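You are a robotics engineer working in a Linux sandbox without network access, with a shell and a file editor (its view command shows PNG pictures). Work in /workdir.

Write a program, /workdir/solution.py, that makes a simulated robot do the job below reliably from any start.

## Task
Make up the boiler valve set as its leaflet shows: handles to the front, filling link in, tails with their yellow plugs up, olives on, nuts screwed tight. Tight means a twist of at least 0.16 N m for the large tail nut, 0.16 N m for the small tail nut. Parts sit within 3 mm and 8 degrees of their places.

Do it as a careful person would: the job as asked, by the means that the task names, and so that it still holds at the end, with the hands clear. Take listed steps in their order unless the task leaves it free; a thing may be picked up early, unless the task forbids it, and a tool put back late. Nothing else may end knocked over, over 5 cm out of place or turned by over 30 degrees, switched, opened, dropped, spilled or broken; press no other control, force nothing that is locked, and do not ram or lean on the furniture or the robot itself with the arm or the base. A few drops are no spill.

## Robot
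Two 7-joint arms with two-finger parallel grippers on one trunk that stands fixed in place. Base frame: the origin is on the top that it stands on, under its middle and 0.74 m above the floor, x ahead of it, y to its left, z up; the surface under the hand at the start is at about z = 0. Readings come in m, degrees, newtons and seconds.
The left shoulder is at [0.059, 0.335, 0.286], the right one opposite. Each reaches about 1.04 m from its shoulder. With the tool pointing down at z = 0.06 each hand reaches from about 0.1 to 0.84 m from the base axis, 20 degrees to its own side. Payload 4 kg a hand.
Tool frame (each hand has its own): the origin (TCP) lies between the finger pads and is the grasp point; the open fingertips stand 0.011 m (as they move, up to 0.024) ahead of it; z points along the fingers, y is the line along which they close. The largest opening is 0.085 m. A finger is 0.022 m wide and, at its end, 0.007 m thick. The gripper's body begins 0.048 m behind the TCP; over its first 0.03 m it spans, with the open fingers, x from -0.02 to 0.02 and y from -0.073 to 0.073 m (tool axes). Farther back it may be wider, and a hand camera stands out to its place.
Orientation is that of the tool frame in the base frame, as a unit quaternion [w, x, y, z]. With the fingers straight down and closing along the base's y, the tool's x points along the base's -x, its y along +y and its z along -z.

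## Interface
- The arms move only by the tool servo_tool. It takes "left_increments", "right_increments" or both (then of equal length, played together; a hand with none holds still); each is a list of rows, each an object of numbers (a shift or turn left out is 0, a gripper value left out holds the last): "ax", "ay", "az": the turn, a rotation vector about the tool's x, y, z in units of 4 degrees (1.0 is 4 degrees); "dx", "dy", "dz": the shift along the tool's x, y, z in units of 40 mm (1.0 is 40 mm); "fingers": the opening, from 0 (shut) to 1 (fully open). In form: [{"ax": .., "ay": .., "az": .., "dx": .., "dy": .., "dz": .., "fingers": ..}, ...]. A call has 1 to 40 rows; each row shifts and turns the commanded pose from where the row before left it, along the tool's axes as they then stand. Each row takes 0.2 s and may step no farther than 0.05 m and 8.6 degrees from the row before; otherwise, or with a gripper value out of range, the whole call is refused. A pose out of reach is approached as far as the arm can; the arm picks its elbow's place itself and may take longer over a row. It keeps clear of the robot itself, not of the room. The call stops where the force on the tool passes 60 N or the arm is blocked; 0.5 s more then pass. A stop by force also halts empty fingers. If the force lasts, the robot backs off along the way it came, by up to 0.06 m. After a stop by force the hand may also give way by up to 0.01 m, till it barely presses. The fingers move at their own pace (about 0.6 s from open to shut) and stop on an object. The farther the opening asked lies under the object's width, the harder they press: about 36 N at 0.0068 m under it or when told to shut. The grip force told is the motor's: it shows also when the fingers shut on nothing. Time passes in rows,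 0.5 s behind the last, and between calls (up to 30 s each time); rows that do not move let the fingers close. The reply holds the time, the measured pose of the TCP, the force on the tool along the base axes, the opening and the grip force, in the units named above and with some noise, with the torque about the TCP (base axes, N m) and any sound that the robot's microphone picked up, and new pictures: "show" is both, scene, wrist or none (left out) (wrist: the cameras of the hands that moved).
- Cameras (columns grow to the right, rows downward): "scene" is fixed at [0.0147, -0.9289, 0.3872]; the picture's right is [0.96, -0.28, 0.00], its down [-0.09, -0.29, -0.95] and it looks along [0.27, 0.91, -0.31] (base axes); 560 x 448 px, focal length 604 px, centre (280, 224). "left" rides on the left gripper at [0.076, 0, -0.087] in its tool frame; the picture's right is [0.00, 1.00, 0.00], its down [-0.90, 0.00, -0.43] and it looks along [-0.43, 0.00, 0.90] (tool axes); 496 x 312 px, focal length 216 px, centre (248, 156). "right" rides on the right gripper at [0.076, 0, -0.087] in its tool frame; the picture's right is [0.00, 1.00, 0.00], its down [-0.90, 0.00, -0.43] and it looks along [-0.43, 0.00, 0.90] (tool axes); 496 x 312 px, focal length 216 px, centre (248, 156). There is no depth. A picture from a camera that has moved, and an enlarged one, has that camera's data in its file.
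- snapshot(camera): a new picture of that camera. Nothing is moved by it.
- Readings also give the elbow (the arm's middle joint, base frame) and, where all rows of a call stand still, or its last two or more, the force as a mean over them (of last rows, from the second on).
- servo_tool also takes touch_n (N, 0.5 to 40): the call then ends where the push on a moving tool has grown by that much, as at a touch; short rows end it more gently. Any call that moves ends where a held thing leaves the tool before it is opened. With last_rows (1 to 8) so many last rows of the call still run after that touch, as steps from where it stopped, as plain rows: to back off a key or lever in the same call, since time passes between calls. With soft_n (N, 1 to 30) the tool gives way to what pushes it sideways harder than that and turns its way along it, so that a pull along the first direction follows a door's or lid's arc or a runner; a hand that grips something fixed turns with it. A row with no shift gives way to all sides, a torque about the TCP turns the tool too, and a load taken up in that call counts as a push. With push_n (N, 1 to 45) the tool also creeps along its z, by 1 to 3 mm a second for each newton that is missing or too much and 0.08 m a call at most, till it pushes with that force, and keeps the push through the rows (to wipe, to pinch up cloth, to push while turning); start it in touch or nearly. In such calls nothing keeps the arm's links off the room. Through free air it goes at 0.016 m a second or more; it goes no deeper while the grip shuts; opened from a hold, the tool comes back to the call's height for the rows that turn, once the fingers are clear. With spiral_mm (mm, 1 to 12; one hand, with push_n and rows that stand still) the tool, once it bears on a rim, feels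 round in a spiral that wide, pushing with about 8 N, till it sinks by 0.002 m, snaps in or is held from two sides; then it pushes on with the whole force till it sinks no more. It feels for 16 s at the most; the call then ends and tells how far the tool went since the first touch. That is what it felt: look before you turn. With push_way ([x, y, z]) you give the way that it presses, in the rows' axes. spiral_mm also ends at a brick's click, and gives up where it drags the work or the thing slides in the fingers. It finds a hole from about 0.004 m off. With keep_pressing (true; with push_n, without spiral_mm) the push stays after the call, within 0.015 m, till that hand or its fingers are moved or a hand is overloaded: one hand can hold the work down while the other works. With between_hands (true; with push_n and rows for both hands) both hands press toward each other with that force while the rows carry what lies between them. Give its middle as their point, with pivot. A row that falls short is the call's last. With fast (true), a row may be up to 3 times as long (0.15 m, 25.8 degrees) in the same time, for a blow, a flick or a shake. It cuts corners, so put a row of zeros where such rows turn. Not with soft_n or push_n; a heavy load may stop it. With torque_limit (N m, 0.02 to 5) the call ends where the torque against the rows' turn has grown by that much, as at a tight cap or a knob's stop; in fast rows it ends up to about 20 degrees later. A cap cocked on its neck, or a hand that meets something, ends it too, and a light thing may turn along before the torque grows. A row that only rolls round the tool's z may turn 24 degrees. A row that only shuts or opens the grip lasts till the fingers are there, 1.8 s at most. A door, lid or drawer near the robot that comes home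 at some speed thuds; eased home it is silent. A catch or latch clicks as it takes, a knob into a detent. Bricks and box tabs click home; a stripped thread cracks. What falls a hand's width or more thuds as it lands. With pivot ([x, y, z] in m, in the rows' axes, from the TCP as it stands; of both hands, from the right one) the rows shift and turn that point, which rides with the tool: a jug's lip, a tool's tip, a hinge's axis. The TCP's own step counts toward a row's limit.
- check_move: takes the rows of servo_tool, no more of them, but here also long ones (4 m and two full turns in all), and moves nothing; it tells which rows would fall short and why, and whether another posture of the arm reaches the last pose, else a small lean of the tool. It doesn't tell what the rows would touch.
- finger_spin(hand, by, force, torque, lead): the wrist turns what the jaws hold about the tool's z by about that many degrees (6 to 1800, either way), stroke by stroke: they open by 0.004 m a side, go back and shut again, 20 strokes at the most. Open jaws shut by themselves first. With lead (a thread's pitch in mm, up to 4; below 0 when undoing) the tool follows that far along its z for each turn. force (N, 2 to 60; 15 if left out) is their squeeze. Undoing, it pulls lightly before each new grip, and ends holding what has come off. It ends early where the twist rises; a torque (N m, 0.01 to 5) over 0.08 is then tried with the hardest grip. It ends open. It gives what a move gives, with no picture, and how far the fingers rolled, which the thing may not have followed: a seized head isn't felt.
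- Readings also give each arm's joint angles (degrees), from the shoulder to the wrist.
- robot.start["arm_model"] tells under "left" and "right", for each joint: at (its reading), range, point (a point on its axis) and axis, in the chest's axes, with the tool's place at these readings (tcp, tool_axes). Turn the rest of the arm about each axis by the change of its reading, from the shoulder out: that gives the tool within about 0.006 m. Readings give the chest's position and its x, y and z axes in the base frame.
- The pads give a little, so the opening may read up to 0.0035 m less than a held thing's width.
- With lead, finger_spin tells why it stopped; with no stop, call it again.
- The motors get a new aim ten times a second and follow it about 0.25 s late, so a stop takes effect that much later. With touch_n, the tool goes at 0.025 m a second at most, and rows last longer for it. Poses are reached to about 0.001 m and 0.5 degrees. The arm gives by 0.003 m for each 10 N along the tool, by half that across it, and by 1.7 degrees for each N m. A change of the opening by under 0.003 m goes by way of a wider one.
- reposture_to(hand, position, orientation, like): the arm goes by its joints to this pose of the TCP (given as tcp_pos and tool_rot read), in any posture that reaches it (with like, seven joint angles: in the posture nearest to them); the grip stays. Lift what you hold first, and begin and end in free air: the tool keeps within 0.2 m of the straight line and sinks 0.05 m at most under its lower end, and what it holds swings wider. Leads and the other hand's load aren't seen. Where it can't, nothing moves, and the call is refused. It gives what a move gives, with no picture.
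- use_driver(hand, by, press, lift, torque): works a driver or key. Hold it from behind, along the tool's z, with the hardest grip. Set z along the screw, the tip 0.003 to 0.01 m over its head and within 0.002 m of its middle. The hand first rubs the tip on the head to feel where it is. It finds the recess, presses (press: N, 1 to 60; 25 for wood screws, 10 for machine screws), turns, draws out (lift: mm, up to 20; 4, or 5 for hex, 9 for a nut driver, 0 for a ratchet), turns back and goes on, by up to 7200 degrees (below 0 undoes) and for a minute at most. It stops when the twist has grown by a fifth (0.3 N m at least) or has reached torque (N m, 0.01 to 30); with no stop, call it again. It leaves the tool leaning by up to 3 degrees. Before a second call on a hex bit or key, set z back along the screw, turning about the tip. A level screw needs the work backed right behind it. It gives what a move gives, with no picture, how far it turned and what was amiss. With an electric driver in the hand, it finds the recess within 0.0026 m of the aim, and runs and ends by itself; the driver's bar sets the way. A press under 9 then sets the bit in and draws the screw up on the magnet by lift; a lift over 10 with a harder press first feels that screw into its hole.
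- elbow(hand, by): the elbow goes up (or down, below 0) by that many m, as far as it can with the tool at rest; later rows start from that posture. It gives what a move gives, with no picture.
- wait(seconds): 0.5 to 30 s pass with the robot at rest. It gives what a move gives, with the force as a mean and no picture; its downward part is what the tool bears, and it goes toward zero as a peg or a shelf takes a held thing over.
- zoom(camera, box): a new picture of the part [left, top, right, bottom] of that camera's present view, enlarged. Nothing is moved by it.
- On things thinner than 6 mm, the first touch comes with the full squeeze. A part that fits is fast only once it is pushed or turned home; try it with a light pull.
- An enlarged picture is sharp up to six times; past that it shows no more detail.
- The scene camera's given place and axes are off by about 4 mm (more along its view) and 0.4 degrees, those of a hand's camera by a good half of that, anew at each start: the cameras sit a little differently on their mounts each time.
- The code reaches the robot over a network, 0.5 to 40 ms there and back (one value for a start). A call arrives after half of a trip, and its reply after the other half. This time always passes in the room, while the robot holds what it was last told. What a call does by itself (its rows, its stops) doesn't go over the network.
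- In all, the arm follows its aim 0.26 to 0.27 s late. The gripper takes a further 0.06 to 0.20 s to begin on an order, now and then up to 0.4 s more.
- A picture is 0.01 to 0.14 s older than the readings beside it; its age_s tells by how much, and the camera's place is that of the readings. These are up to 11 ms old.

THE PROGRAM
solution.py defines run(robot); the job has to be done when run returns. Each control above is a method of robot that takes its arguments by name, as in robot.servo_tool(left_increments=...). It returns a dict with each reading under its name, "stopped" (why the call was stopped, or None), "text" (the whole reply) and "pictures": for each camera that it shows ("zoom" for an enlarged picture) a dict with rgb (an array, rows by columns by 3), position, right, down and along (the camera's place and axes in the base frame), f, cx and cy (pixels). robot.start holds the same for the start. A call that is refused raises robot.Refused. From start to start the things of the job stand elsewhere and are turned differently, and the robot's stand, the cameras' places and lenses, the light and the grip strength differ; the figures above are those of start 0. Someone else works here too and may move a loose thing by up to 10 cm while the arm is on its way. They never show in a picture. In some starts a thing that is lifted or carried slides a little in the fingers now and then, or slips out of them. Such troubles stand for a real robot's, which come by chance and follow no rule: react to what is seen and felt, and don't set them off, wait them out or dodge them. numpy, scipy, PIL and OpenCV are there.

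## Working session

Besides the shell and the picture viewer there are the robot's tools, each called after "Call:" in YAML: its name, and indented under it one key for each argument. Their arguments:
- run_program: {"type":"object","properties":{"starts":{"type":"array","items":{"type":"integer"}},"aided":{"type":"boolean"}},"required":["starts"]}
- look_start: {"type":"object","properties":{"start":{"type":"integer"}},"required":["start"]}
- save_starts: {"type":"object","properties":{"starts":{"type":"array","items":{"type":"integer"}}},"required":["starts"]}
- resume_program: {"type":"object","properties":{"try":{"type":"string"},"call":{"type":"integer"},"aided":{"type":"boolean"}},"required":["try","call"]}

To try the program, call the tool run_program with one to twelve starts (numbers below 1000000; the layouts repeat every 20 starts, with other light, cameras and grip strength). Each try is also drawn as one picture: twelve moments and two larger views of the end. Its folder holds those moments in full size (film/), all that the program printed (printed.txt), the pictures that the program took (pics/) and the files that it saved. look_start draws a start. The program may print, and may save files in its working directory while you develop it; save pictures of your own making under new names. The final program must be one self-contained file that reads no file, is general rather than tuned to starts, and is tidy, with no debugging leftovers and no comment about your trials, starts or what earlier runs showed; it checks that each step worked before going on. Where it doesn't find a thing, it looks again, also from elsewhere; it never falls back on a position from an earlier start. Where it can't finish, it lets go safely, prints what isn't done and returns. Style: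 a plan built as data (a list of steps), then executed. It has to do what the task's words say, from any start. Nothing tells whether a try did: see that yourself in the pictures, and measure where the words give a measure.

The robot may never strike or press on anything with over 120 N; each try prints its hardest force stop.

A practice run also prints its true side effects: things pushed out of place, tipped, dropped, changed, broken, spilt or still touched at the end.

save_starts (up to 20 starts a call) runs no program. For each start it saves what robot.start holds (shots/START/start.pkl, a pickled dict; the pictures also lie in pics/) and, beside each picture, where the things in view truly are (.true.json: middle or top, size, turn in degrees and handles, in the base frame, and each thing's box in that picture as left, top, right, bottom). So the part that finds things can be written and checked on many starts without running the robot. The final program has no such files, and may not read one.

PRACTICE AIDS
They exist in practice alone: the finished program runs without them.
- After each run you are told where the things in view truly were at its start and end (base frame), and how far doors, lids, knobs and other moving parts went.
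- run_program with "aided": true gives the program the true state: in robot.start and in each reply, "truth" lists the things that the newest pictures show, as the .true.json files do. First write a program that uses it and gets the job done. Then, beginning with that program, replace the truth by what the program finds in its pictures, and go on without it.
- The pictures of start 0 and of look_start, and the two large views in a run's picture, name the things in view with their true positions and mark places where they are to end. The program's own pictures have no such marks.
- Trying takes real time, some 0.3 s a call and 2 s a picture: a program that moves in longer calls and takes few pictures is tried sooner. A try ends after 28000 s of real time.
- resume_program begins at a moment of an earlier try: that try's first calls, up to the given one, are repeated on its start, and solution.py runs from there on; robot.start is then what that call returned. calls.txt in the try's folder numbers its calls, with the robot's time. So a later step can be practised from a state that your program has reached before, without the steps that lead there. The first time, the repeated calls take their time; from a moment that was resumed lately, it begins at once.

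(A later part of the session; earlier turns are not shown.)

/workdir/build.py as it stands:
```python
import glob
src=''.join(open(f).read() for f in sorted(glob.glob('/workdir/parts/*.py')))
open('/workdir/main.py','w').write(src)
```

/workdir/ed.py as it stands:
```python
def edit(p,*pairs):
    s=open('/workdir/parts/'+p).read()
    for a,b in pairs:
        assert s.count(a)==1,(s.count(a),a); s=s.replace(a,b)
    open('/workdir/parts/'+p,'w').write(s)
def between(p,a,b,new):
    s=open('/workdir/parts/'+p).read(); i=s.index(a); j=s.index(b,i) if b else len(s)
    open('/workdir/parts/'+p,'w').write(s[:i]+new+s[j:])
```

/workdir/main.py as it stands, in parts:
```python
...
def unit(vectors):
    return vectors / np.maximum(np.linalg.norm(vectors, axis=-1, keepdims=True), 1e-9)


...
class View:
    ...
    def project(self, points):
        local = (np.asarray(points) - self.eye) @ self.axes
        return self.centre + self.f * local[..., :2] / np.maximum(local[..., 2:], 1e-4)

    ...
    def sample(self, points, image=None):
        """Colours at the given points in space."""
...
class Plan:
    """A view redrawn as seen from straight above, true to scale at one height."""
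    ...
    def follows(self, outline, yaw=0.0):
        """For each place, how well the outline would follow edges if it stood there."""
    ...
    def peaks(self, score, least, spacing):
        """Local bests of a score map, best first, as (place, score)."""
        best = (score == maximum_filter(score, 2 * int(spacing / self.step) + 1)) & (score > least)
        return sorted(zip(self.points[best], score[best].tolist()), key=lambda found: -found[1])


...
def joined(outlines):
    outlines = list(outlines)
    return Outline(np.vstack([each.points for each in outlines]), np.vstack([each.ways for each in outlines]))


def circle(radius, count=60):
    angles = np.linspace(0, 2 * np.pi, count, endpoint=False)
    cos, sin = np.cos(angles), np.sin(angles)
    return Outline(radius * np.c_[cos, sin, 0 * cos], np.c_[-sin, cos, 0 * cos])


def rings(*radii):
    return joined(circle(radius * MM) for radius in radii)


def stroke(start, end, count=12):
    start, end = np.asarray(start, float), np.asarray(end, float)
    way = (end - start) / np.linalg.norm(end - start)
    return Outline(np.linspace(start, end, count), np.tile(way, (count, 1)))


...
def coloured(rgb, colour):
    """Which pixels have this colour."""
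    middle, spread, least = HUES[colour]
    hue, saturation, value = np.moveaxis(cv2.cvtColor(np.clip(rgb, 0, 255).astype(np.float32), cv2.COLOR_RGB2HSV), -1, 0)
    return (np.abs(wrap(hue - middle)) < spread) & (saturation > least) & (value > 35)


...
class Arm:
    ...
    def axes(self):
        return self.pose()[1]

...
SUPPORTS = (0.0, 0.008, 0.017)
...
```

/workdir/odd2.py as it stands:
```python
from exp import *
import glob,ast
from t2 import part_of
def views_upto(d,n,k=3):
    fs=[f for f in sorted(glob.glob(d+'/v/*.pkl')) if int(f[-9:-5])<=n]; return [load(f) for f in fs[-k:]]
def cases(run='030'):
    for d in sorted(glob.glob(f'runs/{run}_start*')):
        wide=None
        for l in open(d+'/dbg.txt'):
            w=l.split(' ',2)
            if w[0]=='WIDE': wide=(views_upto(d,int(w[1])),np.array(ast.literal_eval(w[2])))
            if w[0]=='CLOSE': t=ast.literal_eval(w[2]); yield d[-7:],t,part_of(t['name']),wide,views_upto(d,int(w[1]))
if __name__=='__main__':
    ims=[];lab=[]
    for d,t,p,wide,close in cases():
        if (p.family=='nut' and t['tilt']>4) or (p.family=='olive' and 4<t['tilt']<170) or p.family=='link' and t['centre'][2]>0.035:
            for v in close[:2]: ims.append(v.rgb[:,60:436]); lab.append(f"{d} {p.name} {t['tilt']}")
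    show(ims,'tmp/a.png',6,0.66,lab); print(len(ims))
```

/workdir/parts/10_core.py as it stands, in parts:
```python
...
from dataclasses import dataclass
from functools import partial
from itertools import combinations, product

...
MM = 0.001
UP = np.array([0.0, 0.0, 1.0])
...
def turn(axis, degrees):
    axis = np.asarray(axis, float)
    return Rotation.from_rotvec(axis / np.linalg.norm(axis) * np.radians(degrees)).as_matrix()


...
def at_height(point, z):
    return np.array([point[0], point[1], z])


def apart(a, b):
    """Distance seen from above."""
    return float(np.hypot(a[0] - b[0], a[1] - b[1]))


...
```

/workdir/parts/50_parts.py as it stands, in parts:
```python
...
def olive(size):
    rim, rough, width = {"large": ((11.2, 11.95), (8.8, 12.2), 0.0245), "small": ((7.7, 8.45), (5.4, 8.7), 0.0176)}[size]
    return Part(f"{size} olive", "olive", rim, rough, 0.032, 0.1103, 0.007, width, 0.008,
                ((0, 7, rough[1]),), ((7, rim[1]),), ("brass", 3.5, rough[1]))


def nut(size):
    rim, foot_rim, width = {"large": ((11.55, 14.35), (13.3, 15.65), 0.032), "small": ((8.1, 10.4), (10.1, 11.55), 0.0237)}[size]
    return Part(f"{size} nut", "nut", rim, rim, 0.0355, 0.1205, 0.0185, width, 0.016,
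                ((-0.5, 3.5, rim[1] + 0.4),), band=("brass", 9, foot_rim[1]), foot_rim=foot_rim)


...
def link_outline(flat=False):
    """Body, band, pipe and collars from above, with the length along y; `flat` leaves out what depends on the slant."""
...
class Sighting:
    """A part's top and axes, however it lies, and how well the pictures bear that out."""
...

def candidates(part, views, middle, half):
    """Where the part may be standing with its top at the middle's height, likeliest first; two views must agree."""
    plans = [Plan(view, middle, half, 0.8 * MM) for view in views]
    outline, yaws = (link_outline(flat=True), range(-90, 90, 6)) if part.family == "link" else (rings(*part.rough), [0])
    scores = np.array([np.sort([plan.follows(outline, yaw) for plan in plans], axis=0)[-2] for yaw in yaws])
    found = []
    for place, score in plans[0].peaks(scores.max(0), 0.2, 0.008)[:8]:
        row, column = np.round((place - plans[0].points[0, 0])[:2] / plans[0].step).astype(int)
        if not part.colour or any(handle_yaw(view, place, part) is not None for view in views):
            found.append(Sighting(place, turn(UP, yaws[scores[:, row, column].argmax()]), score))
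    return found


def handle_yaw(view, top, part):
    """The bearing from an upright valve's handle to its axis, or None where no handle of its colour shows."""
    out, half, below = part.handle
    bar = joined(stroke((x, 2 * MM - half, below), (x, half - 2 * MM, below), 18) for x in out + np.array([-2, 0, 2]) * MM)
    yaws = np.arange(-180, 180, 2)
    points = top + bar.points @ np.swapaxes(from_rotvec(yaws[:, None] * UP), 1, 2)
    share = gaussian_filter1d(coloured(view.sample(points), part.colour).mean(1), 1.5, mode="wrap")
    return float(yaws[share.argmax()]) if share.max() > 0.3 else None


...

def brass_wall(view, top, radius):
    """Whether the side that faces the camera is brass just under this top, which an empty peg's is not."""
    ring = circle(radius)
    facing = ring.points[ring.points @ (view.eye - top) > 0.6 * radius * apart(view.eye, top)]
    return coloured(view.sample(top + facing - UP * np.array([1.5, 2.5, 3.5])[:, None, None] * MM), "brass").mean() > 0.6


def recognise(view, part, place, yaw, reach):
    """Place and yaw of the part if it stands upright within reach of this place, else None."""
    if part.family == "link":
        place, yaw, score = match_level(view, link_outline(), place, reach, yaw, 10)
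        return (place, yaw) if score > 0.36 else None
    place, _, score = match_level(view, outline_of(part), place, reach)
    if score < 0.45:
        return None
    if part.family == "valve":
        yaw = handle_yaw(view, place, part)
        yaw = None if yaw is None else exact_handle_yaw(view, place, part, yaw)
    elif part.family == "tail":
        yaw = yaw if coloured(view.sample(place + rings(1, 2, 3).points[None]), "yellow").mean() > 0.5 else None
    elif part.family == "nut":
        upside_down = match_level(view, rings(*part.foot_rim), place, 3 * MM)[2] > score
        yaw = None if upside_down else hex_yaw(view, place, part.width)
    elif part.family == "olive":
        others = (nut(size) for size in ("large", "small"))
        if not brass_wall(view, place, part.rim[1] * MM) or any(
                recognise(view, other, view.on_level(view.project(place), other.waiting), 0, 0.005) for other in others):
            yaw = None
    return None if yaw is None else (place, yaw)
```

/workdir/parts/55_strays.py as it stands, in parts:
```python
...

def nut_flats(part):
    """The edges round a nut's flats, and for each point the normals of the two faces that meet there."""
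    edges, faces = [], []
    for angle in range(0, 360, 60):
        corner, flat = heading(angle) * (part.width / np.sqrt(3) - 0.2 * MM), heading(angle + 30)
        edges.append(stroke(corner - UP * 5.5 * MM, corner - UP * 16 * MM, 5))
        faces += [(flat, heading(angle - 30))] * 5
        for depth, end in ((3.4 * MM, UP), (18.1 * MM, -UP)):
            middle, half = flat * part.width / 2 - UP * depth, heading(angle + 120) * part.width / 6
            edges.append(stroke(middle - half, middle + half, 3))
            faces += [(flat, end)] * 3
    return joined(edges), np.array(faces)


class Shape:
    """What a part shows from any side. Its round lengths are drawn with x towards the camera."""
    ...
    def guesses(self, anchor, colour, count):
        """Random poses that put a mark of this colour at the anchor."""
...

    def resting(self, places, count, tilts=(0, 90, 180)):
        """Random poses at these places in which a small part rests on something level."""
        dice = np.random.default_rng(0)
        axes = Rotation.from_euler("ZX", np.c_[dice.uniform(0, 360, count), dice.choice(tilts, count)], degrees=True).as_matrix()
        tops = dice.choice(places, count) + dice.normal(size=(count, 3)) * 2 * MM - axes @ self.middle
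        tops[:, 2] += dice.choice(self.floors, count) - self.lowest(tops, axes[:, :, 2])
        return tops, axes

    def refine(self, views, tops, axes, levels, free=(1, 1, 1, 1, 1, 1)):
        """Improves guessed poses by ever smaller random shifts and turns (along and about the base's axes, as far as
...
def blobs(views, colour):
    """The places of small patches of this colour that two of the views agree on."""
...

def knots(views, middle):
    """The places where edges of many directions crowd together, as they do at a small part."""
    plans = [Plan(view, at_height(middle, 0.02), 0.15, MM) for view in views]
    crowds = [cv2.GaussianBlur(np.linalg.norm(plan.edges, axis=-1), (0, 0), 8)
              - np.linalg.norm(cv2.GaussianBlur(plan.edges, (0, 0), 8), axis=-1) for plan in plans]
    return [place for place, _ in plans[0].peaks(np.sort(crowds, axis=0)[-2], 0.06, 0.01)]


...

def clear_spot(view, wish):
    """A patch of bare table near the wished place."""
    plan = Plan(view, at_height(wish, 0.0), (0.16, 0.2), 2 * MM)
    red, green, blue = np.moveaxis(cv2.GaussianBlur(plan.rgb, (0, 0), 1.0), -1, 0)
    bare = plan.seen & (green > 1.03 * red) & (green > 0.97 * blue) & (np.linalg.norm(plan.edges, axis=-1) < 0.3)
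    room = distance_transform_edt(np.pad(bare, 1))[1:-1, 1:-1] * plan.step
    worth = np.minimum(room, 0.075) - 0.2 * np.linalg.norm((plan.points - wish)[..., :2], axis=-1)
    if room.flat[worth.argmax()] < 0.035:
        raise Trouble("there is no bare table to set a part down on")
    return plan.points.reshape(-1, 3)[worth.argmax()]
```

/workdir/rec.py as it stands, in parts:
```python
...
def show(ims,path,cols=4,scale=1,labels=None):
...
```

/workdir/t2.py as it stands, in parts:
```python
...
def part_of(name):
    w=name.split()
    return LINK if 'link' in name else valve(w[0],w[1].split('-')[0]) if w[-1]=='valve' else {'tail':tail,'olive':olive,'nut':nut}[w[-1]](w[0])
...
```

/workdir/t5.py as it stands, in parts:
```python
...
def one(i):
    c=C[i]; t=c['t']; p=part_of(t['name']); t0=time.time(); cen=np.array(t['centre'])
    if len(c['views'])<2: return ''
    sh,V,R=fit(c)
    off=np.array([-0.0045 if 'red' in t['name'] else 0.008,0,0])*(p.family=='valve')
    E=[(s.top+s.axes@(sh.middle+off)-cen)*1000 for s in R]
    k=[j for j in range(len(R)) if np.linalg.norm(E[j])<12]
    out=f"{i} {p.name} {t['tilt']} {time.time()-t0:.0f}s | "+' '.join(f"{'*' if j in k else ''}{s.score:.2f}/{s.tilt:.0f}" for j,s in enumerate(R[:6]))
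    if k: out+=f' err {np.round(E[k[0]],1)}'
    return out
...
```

```bash
cd /workdir; cat > tmp/e1.py <<'E'
import sys; sys.path.insert(0,'/workdir')
from ed import *
between('50_parts.py','def candidates(','def handle_yaw','''def traces(outline, yaws, views, middle, half):
    """Where this level outline shows at the middle's height, likeliest first; two views must agree."""
    plans = [Plan(view, middle, half, 0.8 * MM) for view in views]
    scores = np.array([np.sort([plan.follows(outline, yaw) for plan in plans], axis=0)[-2] for yaw in yaws])
    for place, score in plans[0].peaks(scores.max(0), 0.2, 0.008):
        row, column = np.round((place - plans[0].points[0, 0])[:2] / plans[0].step).astype(int)
        yield Sighting(place, turn(UP, yaws[scores[:, row, column].argmax()]), score)


def candidates(part, views, middle, half):
    """Where the part may be standing with its top at the middle's height, likeliest first."""
    outline, yaws = (link_outline(flat=True), range(-90, 90, 6)) if part.family == "link" else (rings(*part.rough), [0])
    return [found for found in islice(traces(outline, yaws, views, middle, half), 8)
            if not part.colour or any(handle_yaw(view, found.top, part) is not None for view in views)]


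''')
edit('10_core.py',("from functools import partial\n",""),("combinations, product","combinations, islice, product"))
between('55_strays.py','def knots(','def clear_spot','''def distinct(found, part, least):
    """The sightings that are good enough, the best first and one for each place."""
    kept, middles = [], []
    for each in sorted(found, key=lambda each: -each.score):
        middle = each.top - each.axes[:, 2] * part.length / 2
        if each.score > least and all(np.linalg.norm(middle - other) > part.length / 4 + 0.012 for other in middles):
            kept.append(each)
            middles.append(middle)
    return kept


def tall_sightings(part, views, wanted):
    """Every pose in which a valve or a tail shows in these views; `wanted` tells which places count."""
    shape = Shape(part)
    anchors = [(place, colour) for colour in {part.band[0], part.colour} - {""} for place in blobs(views, colour) if wanted(place)]
    anchors.sort(key=lambda anchor: -shape.refine(views, *shape.guesses(*anchor, 3000), [(1.8, 6)]).score)
    levels = (1.8, 60), (1.3, 12), (0.9, 4), (0.6, 2)
    return distinct([shape.refine(views, *shape.guesses(*anchor, 12000), levels) for anchor in anchors[:10]], part, 0.5)


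def small_sightings(part, views, middle, wanted):
    """Every pose in which an olive or a nut seems to rest near the middle, judged first by what it would show on top."""
    long, wide = (0.013, part.width / np.sqrt(3)) if part.foot_rim else (part.length, 0.6 * part.width)
    side = joined([stroke((-0.4 * wide, y, 0), (0.4 * wide, y, 0)) for y in (-long / 2, long / 2)]
                  + [stroke((x, -0.4 * long, 0), (x, 0.4 * long, 0)) for x in (-wide / 2, wide / 2) if part.foot_rim])
    attitudes = [(0, rings(*part.rim), [0], part.length), (90, side, range(0, 180, 10), part.width)]
    attitudes += [(180, rings(*part.foot_rim), [0], part.length)] if part.foot_rim else []
    shape, found = Shape(part), []
    for (tilt, outline, yaws, height), floor in product(attitudes, shape.floors):
        seen = (trace for trace in traces(outline, yaws, views, at_height(middle, floor + height), 0.15) if wanted(trace.top))
        for trace in islice(seen, 5):
            found.append(shape.refine(views, *shape.resting(trace.top, [tilt], [floor], 500), [(1.0, 4), (0.6, 2)], LEVEL))
    return distinct(found, part, 0.42)[:6]


def identify(part, views, point):
    """The pose of the olive or nut at this point; None if there is none, or if another part fits better."""
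    def best_rest(other):
        shape = Shape(other)
        rests = (shape.refine(views, *shape.resting(point, [tilt], shape.floors, 1500), [(1, 10), (0.6, 4), (0.35, 2)], LEVEL)
                 for tilt in (0, 90, 180)[:3 if other.foot_rim else 2])
        return max(rests, key=lambda rest: rest.score)

    shape, seen = Shape(part), best_rest(part)
    askew = shape.refine(views, *shape.resting(point, range(180 if part.foot_rim else 90), shape.floors, 6000),
                         [(1.2, 30), (0.8, 10), (0.5, 3), (0.35, 2)])
    seen = askew if askew.score > seen.score + 0.08 else seen
    rivals = [make(size) for make in (nut, olive)[:1 if part.foot_rim else 2] for size in ("large", "small")]
    beaten = any(best_rest(rival).score + 0.15 * (rival.family != part.family) > seen.score for rival in rivals if rival != part)
    return None if beaten or seen.score < 0.47 else seen


''')
edit('55_strays.py',('''    def resting(self, places, count, tilts=(0, 90, 180)):
        """Random poses at these places in which a small part rests on something level."""''','''    def resting(self, place, tilts, floors, count):
        """Random poses near the place in which a small part rests on something level."""'''),
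("dice.choice(places, count) + dice","place + dice"),("dice.choice(self.floors, count)","dice.choice(floors, count)"),
("def nut_flats(part)","LEVEL = (1, 1, 0, 0, 0, 1)\n\n\ndef nut_flats(part)"))
E
python3 tmp/e1.py; python3 build.py; cat > t10.py <<'E'
from odd2 import *
import time,sys
SM=[nut('large'),nut('small'),olive('large'),olive('small')]
k=int(sys.argv[2])
if sys.argv[1]=='close':
  C=[x for x in cases() if x[2].family!='link' and x[1]['centre'][2]>0]
  for d,t,p,wide,close in C[k::2]:
    c=np.array(t['centre']); out=[]; t0=time.time()
    for q in SM[2*(p.family=='olive'):]:
        s=identify(q,close,c+0.002); out.append(('*' if q==p else ' ')+(f"{s.score:.2f}/{s.tilt:3.0f}" if s else '-'))
    print(d[-2:],p.name,t['tilt'],int(c[2]*1000),*out,'%.0fs'%(time.time()-t0))
else:
  S=[]
  for d in sorted(glob.glob('runs/030_start*')):
    W=[l.split(' ',2) for l in open(d+'/dbg.txt') if l.startswith('WIDE')]
    if len(W)>=2: S.append((d,views_upto(d,int(W[1][1])),np.array(ast.literal_eval(W[1][2]))))
  S+=[('22',views_upto('runs/029_start22',n),np.array(m)) for n,m in((1033,[0.3014,-0.2443,0.03]),(1207,[0.32,-0.27,0.03]))]
  for d,views,mid in S[k::2]:
    T={(t['name'],tuple(t['centre'])):t for v in views for t in v.truth}.values()
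    for q in SM:
        t0=time.time(); out=[]
        for s in small_sightings(q,views,mid,lambda p:True):
            c=s.top+s.axes@Shape(q).middle; t=min(T,key=lambda t:apart(t['centre'],c)); ok=apart(t['centre'],c)<0.005 and t['name'][-3:] in('nut','ive')
            out.append(f"{s.score:.2f}/{s.tilt:.0f}"+((f"*{t['tilt']}" if part_of(t['name'])==q else '='+t['name'][0]+t['name'].split()[-1][0]) if ok else '?'))
        print(d[-2:],q.name,sum(t['name']==q.name.replace(' ',' tail ') and apart(t['centre'],mid)<0.15 for t in T),*out,'%.0fs'%(time.time()-t0))
E
export OMP_NUM_THREADS=1; for m in wide close; do python3 t10.py $m 0 > tmp/o1.txt & python3 t10.py $m 1 > tmp/o2.txt; wait; cat tmp/o1.txt tmp/o2.txt | sort -k2,3; done
```

```text
15 large nut 1 0.70/0*0 0.66/0? 0.51/180*0 0.51/0? 0.49/0? 0.48/0? 14s
18 large nut 1 0.65/0? 0.60/90*90 0.59/0=lo 0.51/0? 0.49/180? 0.49/0=sn 15s
22 large nut 1 0.65/0*0 0.51/180*0 0.50/0? 0.48/0? 0.44/180=sn 13s
22 large nut 1 0.65/0*0 0.52/180*0 0.49/0=sn 0.49/0? 0.48/0? 0.43/180=sn 14s
t0 large nut 1 0.69/0? 0.66/0*0 0.52/0? 0.51/0? 0.50/0? 0.49/0=sn 14s
t3 large nut 1 0.67/0*0 0.62/0? 0.51/0=lo 0.50/0? 0.49/180*0 0.45/180=sn 14s
t6 large nut 1 0.64/0? 0.61/180*180 0.52/0? 0.52/0? 0.49/0? 0.44/180=sn 14s
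t9 large nut 1 0.71/0? 0.69/0*0 0.53/180? 0.53/0? 0.51/0? 0.48/0=sn 14s
15 large olive 1 0.83/0? 0.81/0? 0.74/0=ln 0.70/0? 0.67/0=sn 0.65/0*180 7s
18 large olive 2 0.83/0? 0.69/0? 0.66/0? 0.66/0*180 0.63/0=sn 0.60/0*45 7s
22 large olive 0 0.80/0? 0.78/0? 0.72/0=ln 0.70/0=sn 0.68/0? 0.66/0? 7s
22 large olive 0 0.80/0? 0.79/0? 0.74/0=ln 0.70/0? 0.68/0? 0.55/0? 7s
t0 large olive 2 0.84/0? 0.79/0? 0.77/0=sn 0.76/0? 0.73/0=ln 0.70/0*180 7s
t3 large olive 2 0.83/0? 0.79/0*0 0.72/0=ln 0.68/0? 0.65/0=sn 0.62/0*180 7s
t6 large olive 2 0.84/0? 0.84/0? 0.69/0? 0.63/0=sn 0.59/0? 0.58/0=sn 7s
t9 large olive 0 0.87/0? 0.85/0? 0.75/0? 0.70/0=sn 0.69/0=ln 0.63/0? 7s
15 small nut 2 0.65/0*0 0.65/0*0 0.64/0? 0.61/180? 0.60/180=ln 0.56/180? 14s
18 small nut 2 0.67/0*0 0.63/180? 0.56/180? 0.55/180=lo 0.53/90*90 0.52/180=lo 14s
22 small nut 1 0.61/180? 0.60/180=ln 0.58/180? 0.55/180? 0.54/180? 0.51/0? 13s
22 small nut 2 0.64/0*0 0.61/180=ln 0.59/180? 0.58/180? 0.53/180? 0.52/180? 14s
t0 small nut 2 0.72/0*0 0.66/0*0 0.65/0? 0.63/180? 0.62/180? 0.54/180=lo 14s
t3 small nut 2 0.64/0*0 0.62/180? 0.62/180=lo 0.59/0*0 0.59/180=ln 0.56/180? 14s
t6 small nut 2 0.64/180? 0.64/0? 0.56/180*180 0.54/180? 0.51/180*168 0.50/0? 14s
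t9 small nut 2 0.69/0*0 0.68/180? 0.68/0*0 0.66/180? 0.60/180? 0.51/180*0 14s
15 small olive 2 0.82/0? 0.82/0? 0.74/0=sn 0.72/0=sn 0.65/0? 0.63/0? 7s
18 small olive 2 0.75/0*0 0.74/0*0 0.73/0=sn 0.66/0? 0.57/0*0 0.57/0*0 7s
22 small olive 0 0.80/0? 0.79/0? 0.78/0? 0.71/0? 0.58/0? 0.53/0=ln 7s
22 small olive 0 0.80/0? 0.80/0? 0.77/0=sn 0.73/0? 0.70/0? 0.57/0? 7s
t0 small olive 2 0.83/0? 0.76/0=sn 0.76/0=sn 0.75/0*0 0.73/0? 0.69/0? 7s
t3 small olive 2 0.84/0? 0.80/0? 0.72/0=sn 0.69/0=lo 0.68/0=sn 0.64/0*0 7s
t6 small olive 2 0.85/0? 0.76/0? 0.60/0*0 0.60/0? 0.56/0*180 0.56/0? 7s
t9 small olive 1 0.84/0? 0.84/0? 0.77/0=sn 0.73/0? 0.71/0=sn 0.71/0? 7s
18 large nut 90 33 *0.53/ 90  -  -  - 10s
t6 large nut 180 26 *0.64/180  -  -  - 10s
15 large olive 180 21 *0.80/  0  - 5s
18 large olive 180 21 *0.85/  0  - 5s
18 large olive 45 28 *0.78/ 47  - 5s
t0 large olive 180 21 *0.88/  0  - 5s
t0 large olive 180 4 *0.58/  0  - 5s
t3 large olive 180 21 *0.85/  0  - 5s
t6 large olive 0 4 *0.77/  0  - 5s
t6 large olive 90 30 *-  0.52/ 90 6s
t9 large olive 0 4 *0.60/  0  - 5s
t9 large olive 180 4 *0.81/  0  - 6s
18 small nut 90 29  - *0.56/ 90  -  - 11s
t3 small nut 0 26  - *0.67/  0  -  - 12s
t6 small nut 168 28  - *0.53/180  -  - 10s
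t6 small nut 180 26  - *0.65/180  -  - 11s
15 small olive 0 21  - *0.81/  0 5s
15 small olive 180 21  - *0.80/  0 6s
18 small olive 0 29  - *0.90/  0 6s
18 small olive 0 29  - *0.91/  0 6s
t0 small olive 0 29  - *0.92/  0 6s
t0 small olive 180 21  - *0.81/  0 6s
t3 small olive 0 21  - *0.77/  0 6s
t3 small olive 0 21  - *0.82/  0 6s
t6 small olive 0 21  - *0.81/  0 6s
t6 small olive 180 4  - *0.80/  0 6s
t9 small olive 0 4  - *- 3s
t9 small olive 180 21  - *0.86/  0 5s
```

```bash
cd /workdir; cat > tmp/e1.py <<'E'
import sys; sys.path.insert(0,'/workdir')
from ed import *
edit('55_strays.py',('''def small_sightings(''','''def could_rest(part, views, point, floor):
    """Whether the colours round the point suit a brass part on this floor: the boards are wood, their pegs black."""
    def wood(radius, height):
        ring = at_height(point, height) + circle(radius, 24).points[None]
        return np.mean([coloured(view.sample(ring), "brass") for view in views])

    on_board = wood(part.width / 2 + 0.008, floor)
    on_peg = floor > SUPPORTS[-1] + MM
    return (on_board > 0.25 if floor >= SUPPORTS[-1] else on_board < 0.7) and (on_peg or wood(0.3 * part.width, floor + part.length) > 0.3)


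def small_sightings('''),
('''        seen = (trace for trace in traces(outline, yaws, views, at_height(middle, floor + height), 0.15) if wanted(trace.top))
''','''        seen = (trace for trace in traces(outline, yaws, views, at_height(middle, floor + height), 0.15)
                if wanted(trace.top) and could_rest(part, views, trace.top, floor))
'''),("islice(seen, 5)","islice(seen, 8)"),("0.42)[:6]","0.42)[:9]"))
E
python3 tmp/e1.py; python3 build.py; sed -i "s/if ok else '?'/if ok else '?%d'%(c[2]*1000)/" t10.py
export OMP_NUM_THREADS=1; for m in wide; do python3 t10.py $m 0 > tmp/o1.txt & python3 t10.py $m 1 > tmp/o2.txt; wait; cat tmp/o1.txt tmp/o2.txt | sort -k2,3; done
python3 - <<'E'
from odd2 import *
ims=[]
for views,mid,q in ((views_upto('runs/029_start22',1207),np.array([0.32,-0.27,0.03]),nut('small')),(views_upto('runs/029_start22',1207),np.array([0.32,-0.27,0.03]),olive('large'))):
    S=small_sightings(q,views,mid,lambda p:True)
    for v in views:
        im=v.rgb.astype(np.uint8).copy()
        for k,s in enumerate(S): u=v.project(s.top).astype(int); cv2.putText(im,str(k),tuple(u.tolist()),0,0.5,(0,0,255),2)
        ims.append(im)
show(ims,'tmp/a.png',3)
E
```

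```text
15 large nut 1 0.70/0*0 0.66/0?26 0.43/0=sn 8s
18 large nut 1 0.65/0?26 0.60/90*90 0.49/0=lo 0.45/0=sn 8s
22 large nut 1 0.65/0*0 0.44/0=sn 7s
22 large nut 1 0.65/0*0 6s
t0 large nut 1 0.69/0?26 0.66/0*0 0.46/0=sn 0.42/0=sn 7s
t3 large nut 1 0.67/0*0 0.62/0?26 0.45/0=lo 8s
t6 large nut 1 0.64/0?26 0.61/180*180 0.44/0=sn 0.43/180*180 0.42/0=sn 10s
t9 large nut 1 0.71/0?26 0.69/0*0 0.45/0=sn 7s
15 large olive 1 0.74/0=ln 0.70/0?28 0.67/0=sn 0.65/0*180 0.64/0?28 0.63/0?28 0.61/0=sn 0.50/0?20 0.48/0?20 7s
18 large olive 2 0.69/0?28 0.66/0?20 0.66/0*180 0.65/0?28 0.63/0=sn 0.58/0=so 0.56/0=so 0.50/0=sn 0.44/0?20 7s
22 large olive 0 0.72/0=ln 0.70/0=sn 0.62/0?28 0.59/0?28 0.56/0?20 0.53/0?20 0.52/0?20 0.52/0?20 0.47/0=sn 7s
22 large olive 0 0.74/0=ln 0.61/0?28 0.59/0?28 0.58/0?20 0.56/0?20 0.54/0?20 0.51/0?20 0.46/0=sn 7s
t0 large olive 2 0.84/0?20 0.79/0?20 0.77/0=sn 0.76/0?28 0.73/0=ln 0.70/0*180 0.65/0=sn 0.53/0=so 6s
t3 large olive 2 0.79/0*0 0.72/0=ln 0.68/0?28 0.65/0=sn 0.63/0?28 0.62/0*180 0.59/0=sn 0.52/0?20 0.50/0?20 7s
t6 large olive 2 0.69/0?28 0.63/0?28 0.63/0=sn 0.62/0?28 0.58/0=sn 0.55/0?28 0.53/0?20 0.50/90*90 0.47/0?20 7s
t9 large olive 0 0.75/0?28 0.71/0?28 0.70/0=sn 0.70/0?28 0.69/0=ln 0.66/0=sn 0.52/0?20 0.50/0?20 0.48/0?20 7s
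15 small nut 2 0.65/0*0 0.65/0*0 0.60/180=ln 0.56/180?26 8s
18 small nut 2 0.67/0*0 0.56/180?26 0.53/90*90 0.52/0?26 0.51/180=lo 8s
22 small nut 1 0.60/180=ln 0.49/0?26 0.47/90*90 0.45/0?26 7s
22 small nut 2 0.64/0*0 0.61/180=ln 0.47/0?26 0.47/90*90 0.46/0?26 8s
t0 small nut 2 0.72/0*0 0.66/0*0 0.63/180?26 0.61/180=ln 0.57/0?26 0.54/0?26 0.43/180=lo 8s
t3 small nut 2 0.64/0*0 0.59/0*0 0.59/180=ln 0.56/180?26 0.48/0?26 8s
t6 small nut 2 0.56/180*180 0.54/180?26 0.51/180*168 0.46/180=ln 10s
t9 small nut 2 0.69/0*0 0.68/0*0 0.60/180?26 0.56/180=ln 0.51/180?26 8s
15 small olive 2 0.74/0=sn 0.72/0=sn 0.65/0?28 0.63/0?28 0.62/0*180 0.62/0?28 0.62/0?28 0.61/0*0 0.49/0=lo 8s
18 small olive 2 0.75/0*0 0.74/0*0 0.73/0=sn 0.66/0?28 0.52/0=lo 0.51/0=lo 0.49/0?28 0.47/0=sn 7s
22 small olive 0 0.63/0?20 0.62/0?20 0.60/0?28 0.58/0?28 0.58/0?28 0.53/0=ln 0.53/0?28 0.45/0?20 0.45/0?20 7s
22 small olive 0 0.77/0=sn 0.63/0?20 0.60/0?20 0.58/0?28 0.57/0?28 0.57/0?28 0.54/0?28 0.49/0=ln 0.48/0?20 7s
t0 small olive 2 0.83/0?20 0.76/0=sn 0.76/0=sn 0.75/0*0 0.73/0?28 0.69/0?28 0.52/0*180 0.50/0?28 0.48/0=lo 6s
t3 small olive 2 0.72/0=sn 0.69/0=lo 0.68/0=sn 0.64/0*0 0.59/0?28 0.58/0?28 0.54/0?28 0.54/0*0 0.50/0?20 7s
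t6 small olive 2 0.60/0*0 0.60/0?28 0.59/0?28 0.56/0?28 0.52/0=sn 0.49/0?28 0.46/0=sn 0.45/0?20 0.44/0?28 7s
t9 small olive 1 0.84/0?20 0.77/0=sn 0.73/0?28 0.71/0=sn 0.71/0?28 0.67/0*180 0.65/0?28 0.50/0=ln 0.48/0?28 8s
```

View /workdir/tmp/a.png

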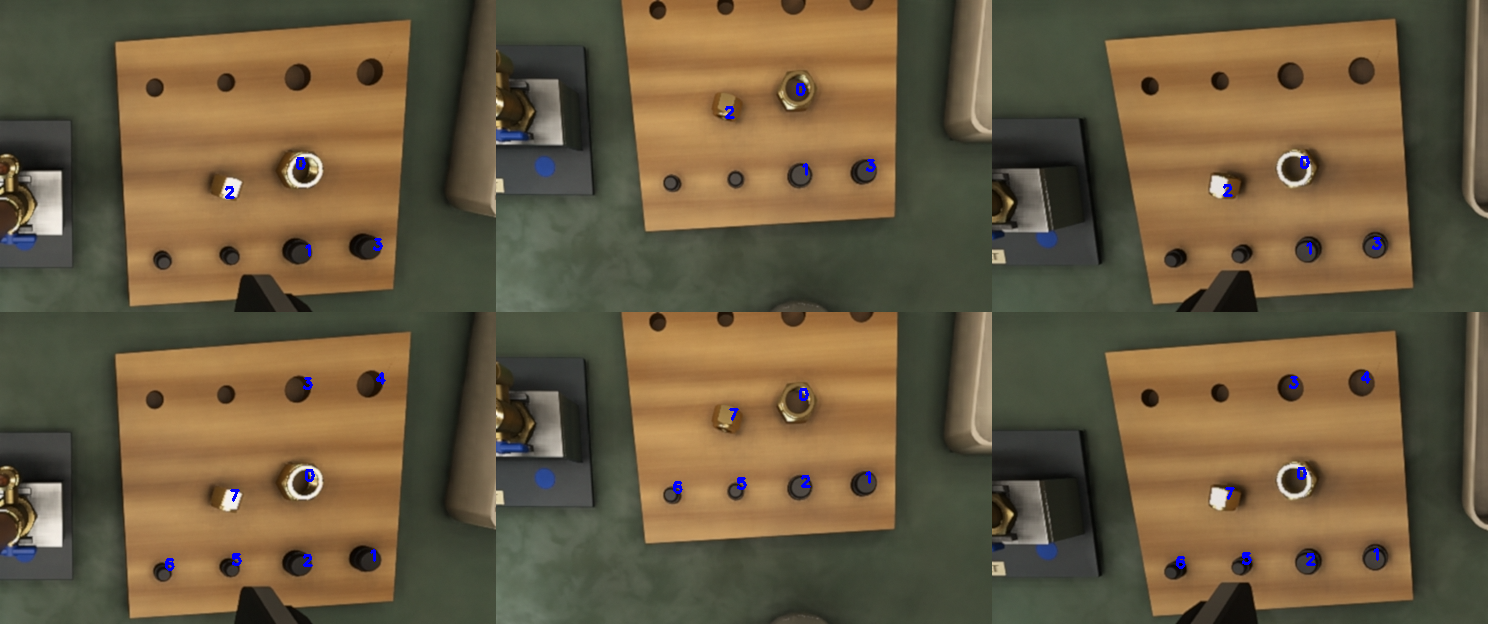

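```bash
cd /workdir; cat > t12.py <<'E'
from odd2 import *
import sys
views=views_upto('runs/029_start22',1207); mid=np.array([0.32,-0.27,0.03]); k=int(sys.argv[1])
S=small_sightings(olive('large'),views,mid,lambda p:True)
for q in [nut('large'),nut('small'),olive('large'),olive('small')][k::2]:
    out=[]
    for s in S:
        r=identify(q,views,s.top); out.append(f"{r.score:.2f}/{r.tilt:.0f}/{r.top[2]*1000:.0f}" if r else '-')
    print(q.name,*out)
E
export OMP_NUM_THREADS=1; python3 t12.py 0 & python3 t12.py 1; wait; grep -h "touch_n': 3.5" runs/029*/log.txt | grep -c stopped;  grep -h "touch_n': 3.5" runs/029*/log.txt | grep stopped | sed -E "s/ q\[[^]]*\]//; s/ T\[.*\] w/ w/; s/J\[[^]]*\]//" | cut -c1-200 | head
```

```text
large nut 0.65/0/35 - - - - - - -
large olive - 0.79/0/24 0.80/0/24 - - - - -
small nut - 0.66/161/6 0.61/180/8 0.55/180/0 0.54/180/0 0.51/0/18 0.47/0/19 0.47/90/29
small olive - - - - - 0.79/0/24 0.80/0/24 0.65/12/41
0
```

```bash
cd /workdir; cat > tmp/e1.py <<'E'
import sys; sys.path.insert(0,'/workdir')
from ed import *
between('50_parts.py','def brass_wall','def recognise','''def brass_wall(view, part, top, axes=np.eye(3)):
    """How much of the side that faces the camera is brass, which an empty peg's is not."""
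    ring = circle(part.rim[1] * MM)
    facing = ring.points[ring.points @ unit((view.eye - top) @ axes * (1, 1, 0)) > 0.6 * part.rim[1] * MM]
    wall = facing - UP * np.array([0.2, 0.35, 0.5])[:, None, None] * part.length
    return coloured(view.sample(top + wall @ axes.T), "brass").mean()


''')
edit('50_parts.py',("if not brass_wall(view, place, part.rim[1] * MM) or any(","if brass_wall(view, part, place) < 0.6 or any("))
edit('55_strays.py',('''    return None if beaten or seen.score < 0.47 else seen''','''    brass = np.mean([brass_wall(view, part, seen.top, seen.axes) for view in views])
    seen.brass = brass
    return None if beaten or seen.score < 0.47 else seen'''))
E
python3 tmp/e1.py; python3 build.py; sed -i 's|{r.top\[2\]\*1000:.0f}"|{r.top[2]*1000:.0f} b{r.brass:.2f}"|' t12.py; sed -i 's|{s.tilt:3.0f}" if s|{s.tilt:3.0f} b{s.brass:.2f}" if s|; s|for q in SM\[2\*(p.family==.olive.):\]|for q in [p]|' t10.py
export OMP_NUM_THREADS=1; python3 t12.py 0 & python3 t12.py 1; wait;  for m in close; do python3 t10.py $m 0 > tmp/o1.txt & python3 t10.py $m 1 > tmp/o2.txt; wait; cat tmp/o1.txt tmp/o2.txt | sort -k2,3 | cut -c3- | paste - -; done
```

```text
small nut - 0.66/161/6 b0.98 0.61/180/8 b0.78 0.55/180/0 b1.00 0.54/180/0 b1.00 0.51/0/18 b1.00 0.47/0/19 b1.00 0.47/90/29 b0.60
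small olive - - - - - 0.79/0/24 b0.53 0.80/0/24 b0.63 0.65/12/41 b0.89
large nut 0.65/0/35 b0.94 - - - - - - -
large olive - 0.79/0/24 b0.67 0.80/0/24 b0.63 - - - - -
 large nut 90 33 *0.53/ 90 b0.63 3s	 large nut 180 26 *0.64/180 b0.78 3s
 large olive 180 21 *0.80/  0 b0.99 3s	 large olive 180 21 *0.85/  0 b1.00 3s
 large olive 45 28 *0.78/ 47 b0.99 3s	 large olive 180 21 *0.88/  0 b0.86 3s
 large olive 180 4 *0.58/  0 b0.63 4s	 large olive 180 21 *0.85/  0 b0.99 3s
 large olive 0 4 *0.77/  0 b0.52 3s	 large olive 90 30 *- 3s
 large olive 0 4 *0.60/  0 b0.74 3s	 large olive 180 4 *0.81/  0 b0.96 3s
 small nut 90 29 *0.56/ 90 b0.57 4s	 small nut 0 26 *0.67/  0 b0.94 3s
 small nut 168 28 *0.53/180 b0.97 3s	 small nut 180 26 *0.65/180 b0.98 3s
 small olive 0 21 *0.81/  0 b0.98 3s	 small olive 180 21 *0.80/  0 b0.89 3s
 small olive 0 29 *0.90/  0 b1.00 3s	 small olive 0 29 *0.91/  0 b1.00 3s
 small olive 0 29 *0.92/  0 b0.80 4s	 small olive 180 21 *0.81/  0 b1.00 3s
 small olive 0 21 *0.77/  0 b1.00 3s	 small olive 0 21 *0.82/  0 b1.00 3s
 small olive 0 21 *0.81/  0 b0.69 3s	 small olive 180 4 *0.80/  0 b0.56 3s
 small olive 0 4 *- 2s	 small olive 180 21 *0.86/  0 b0.82 3s
```

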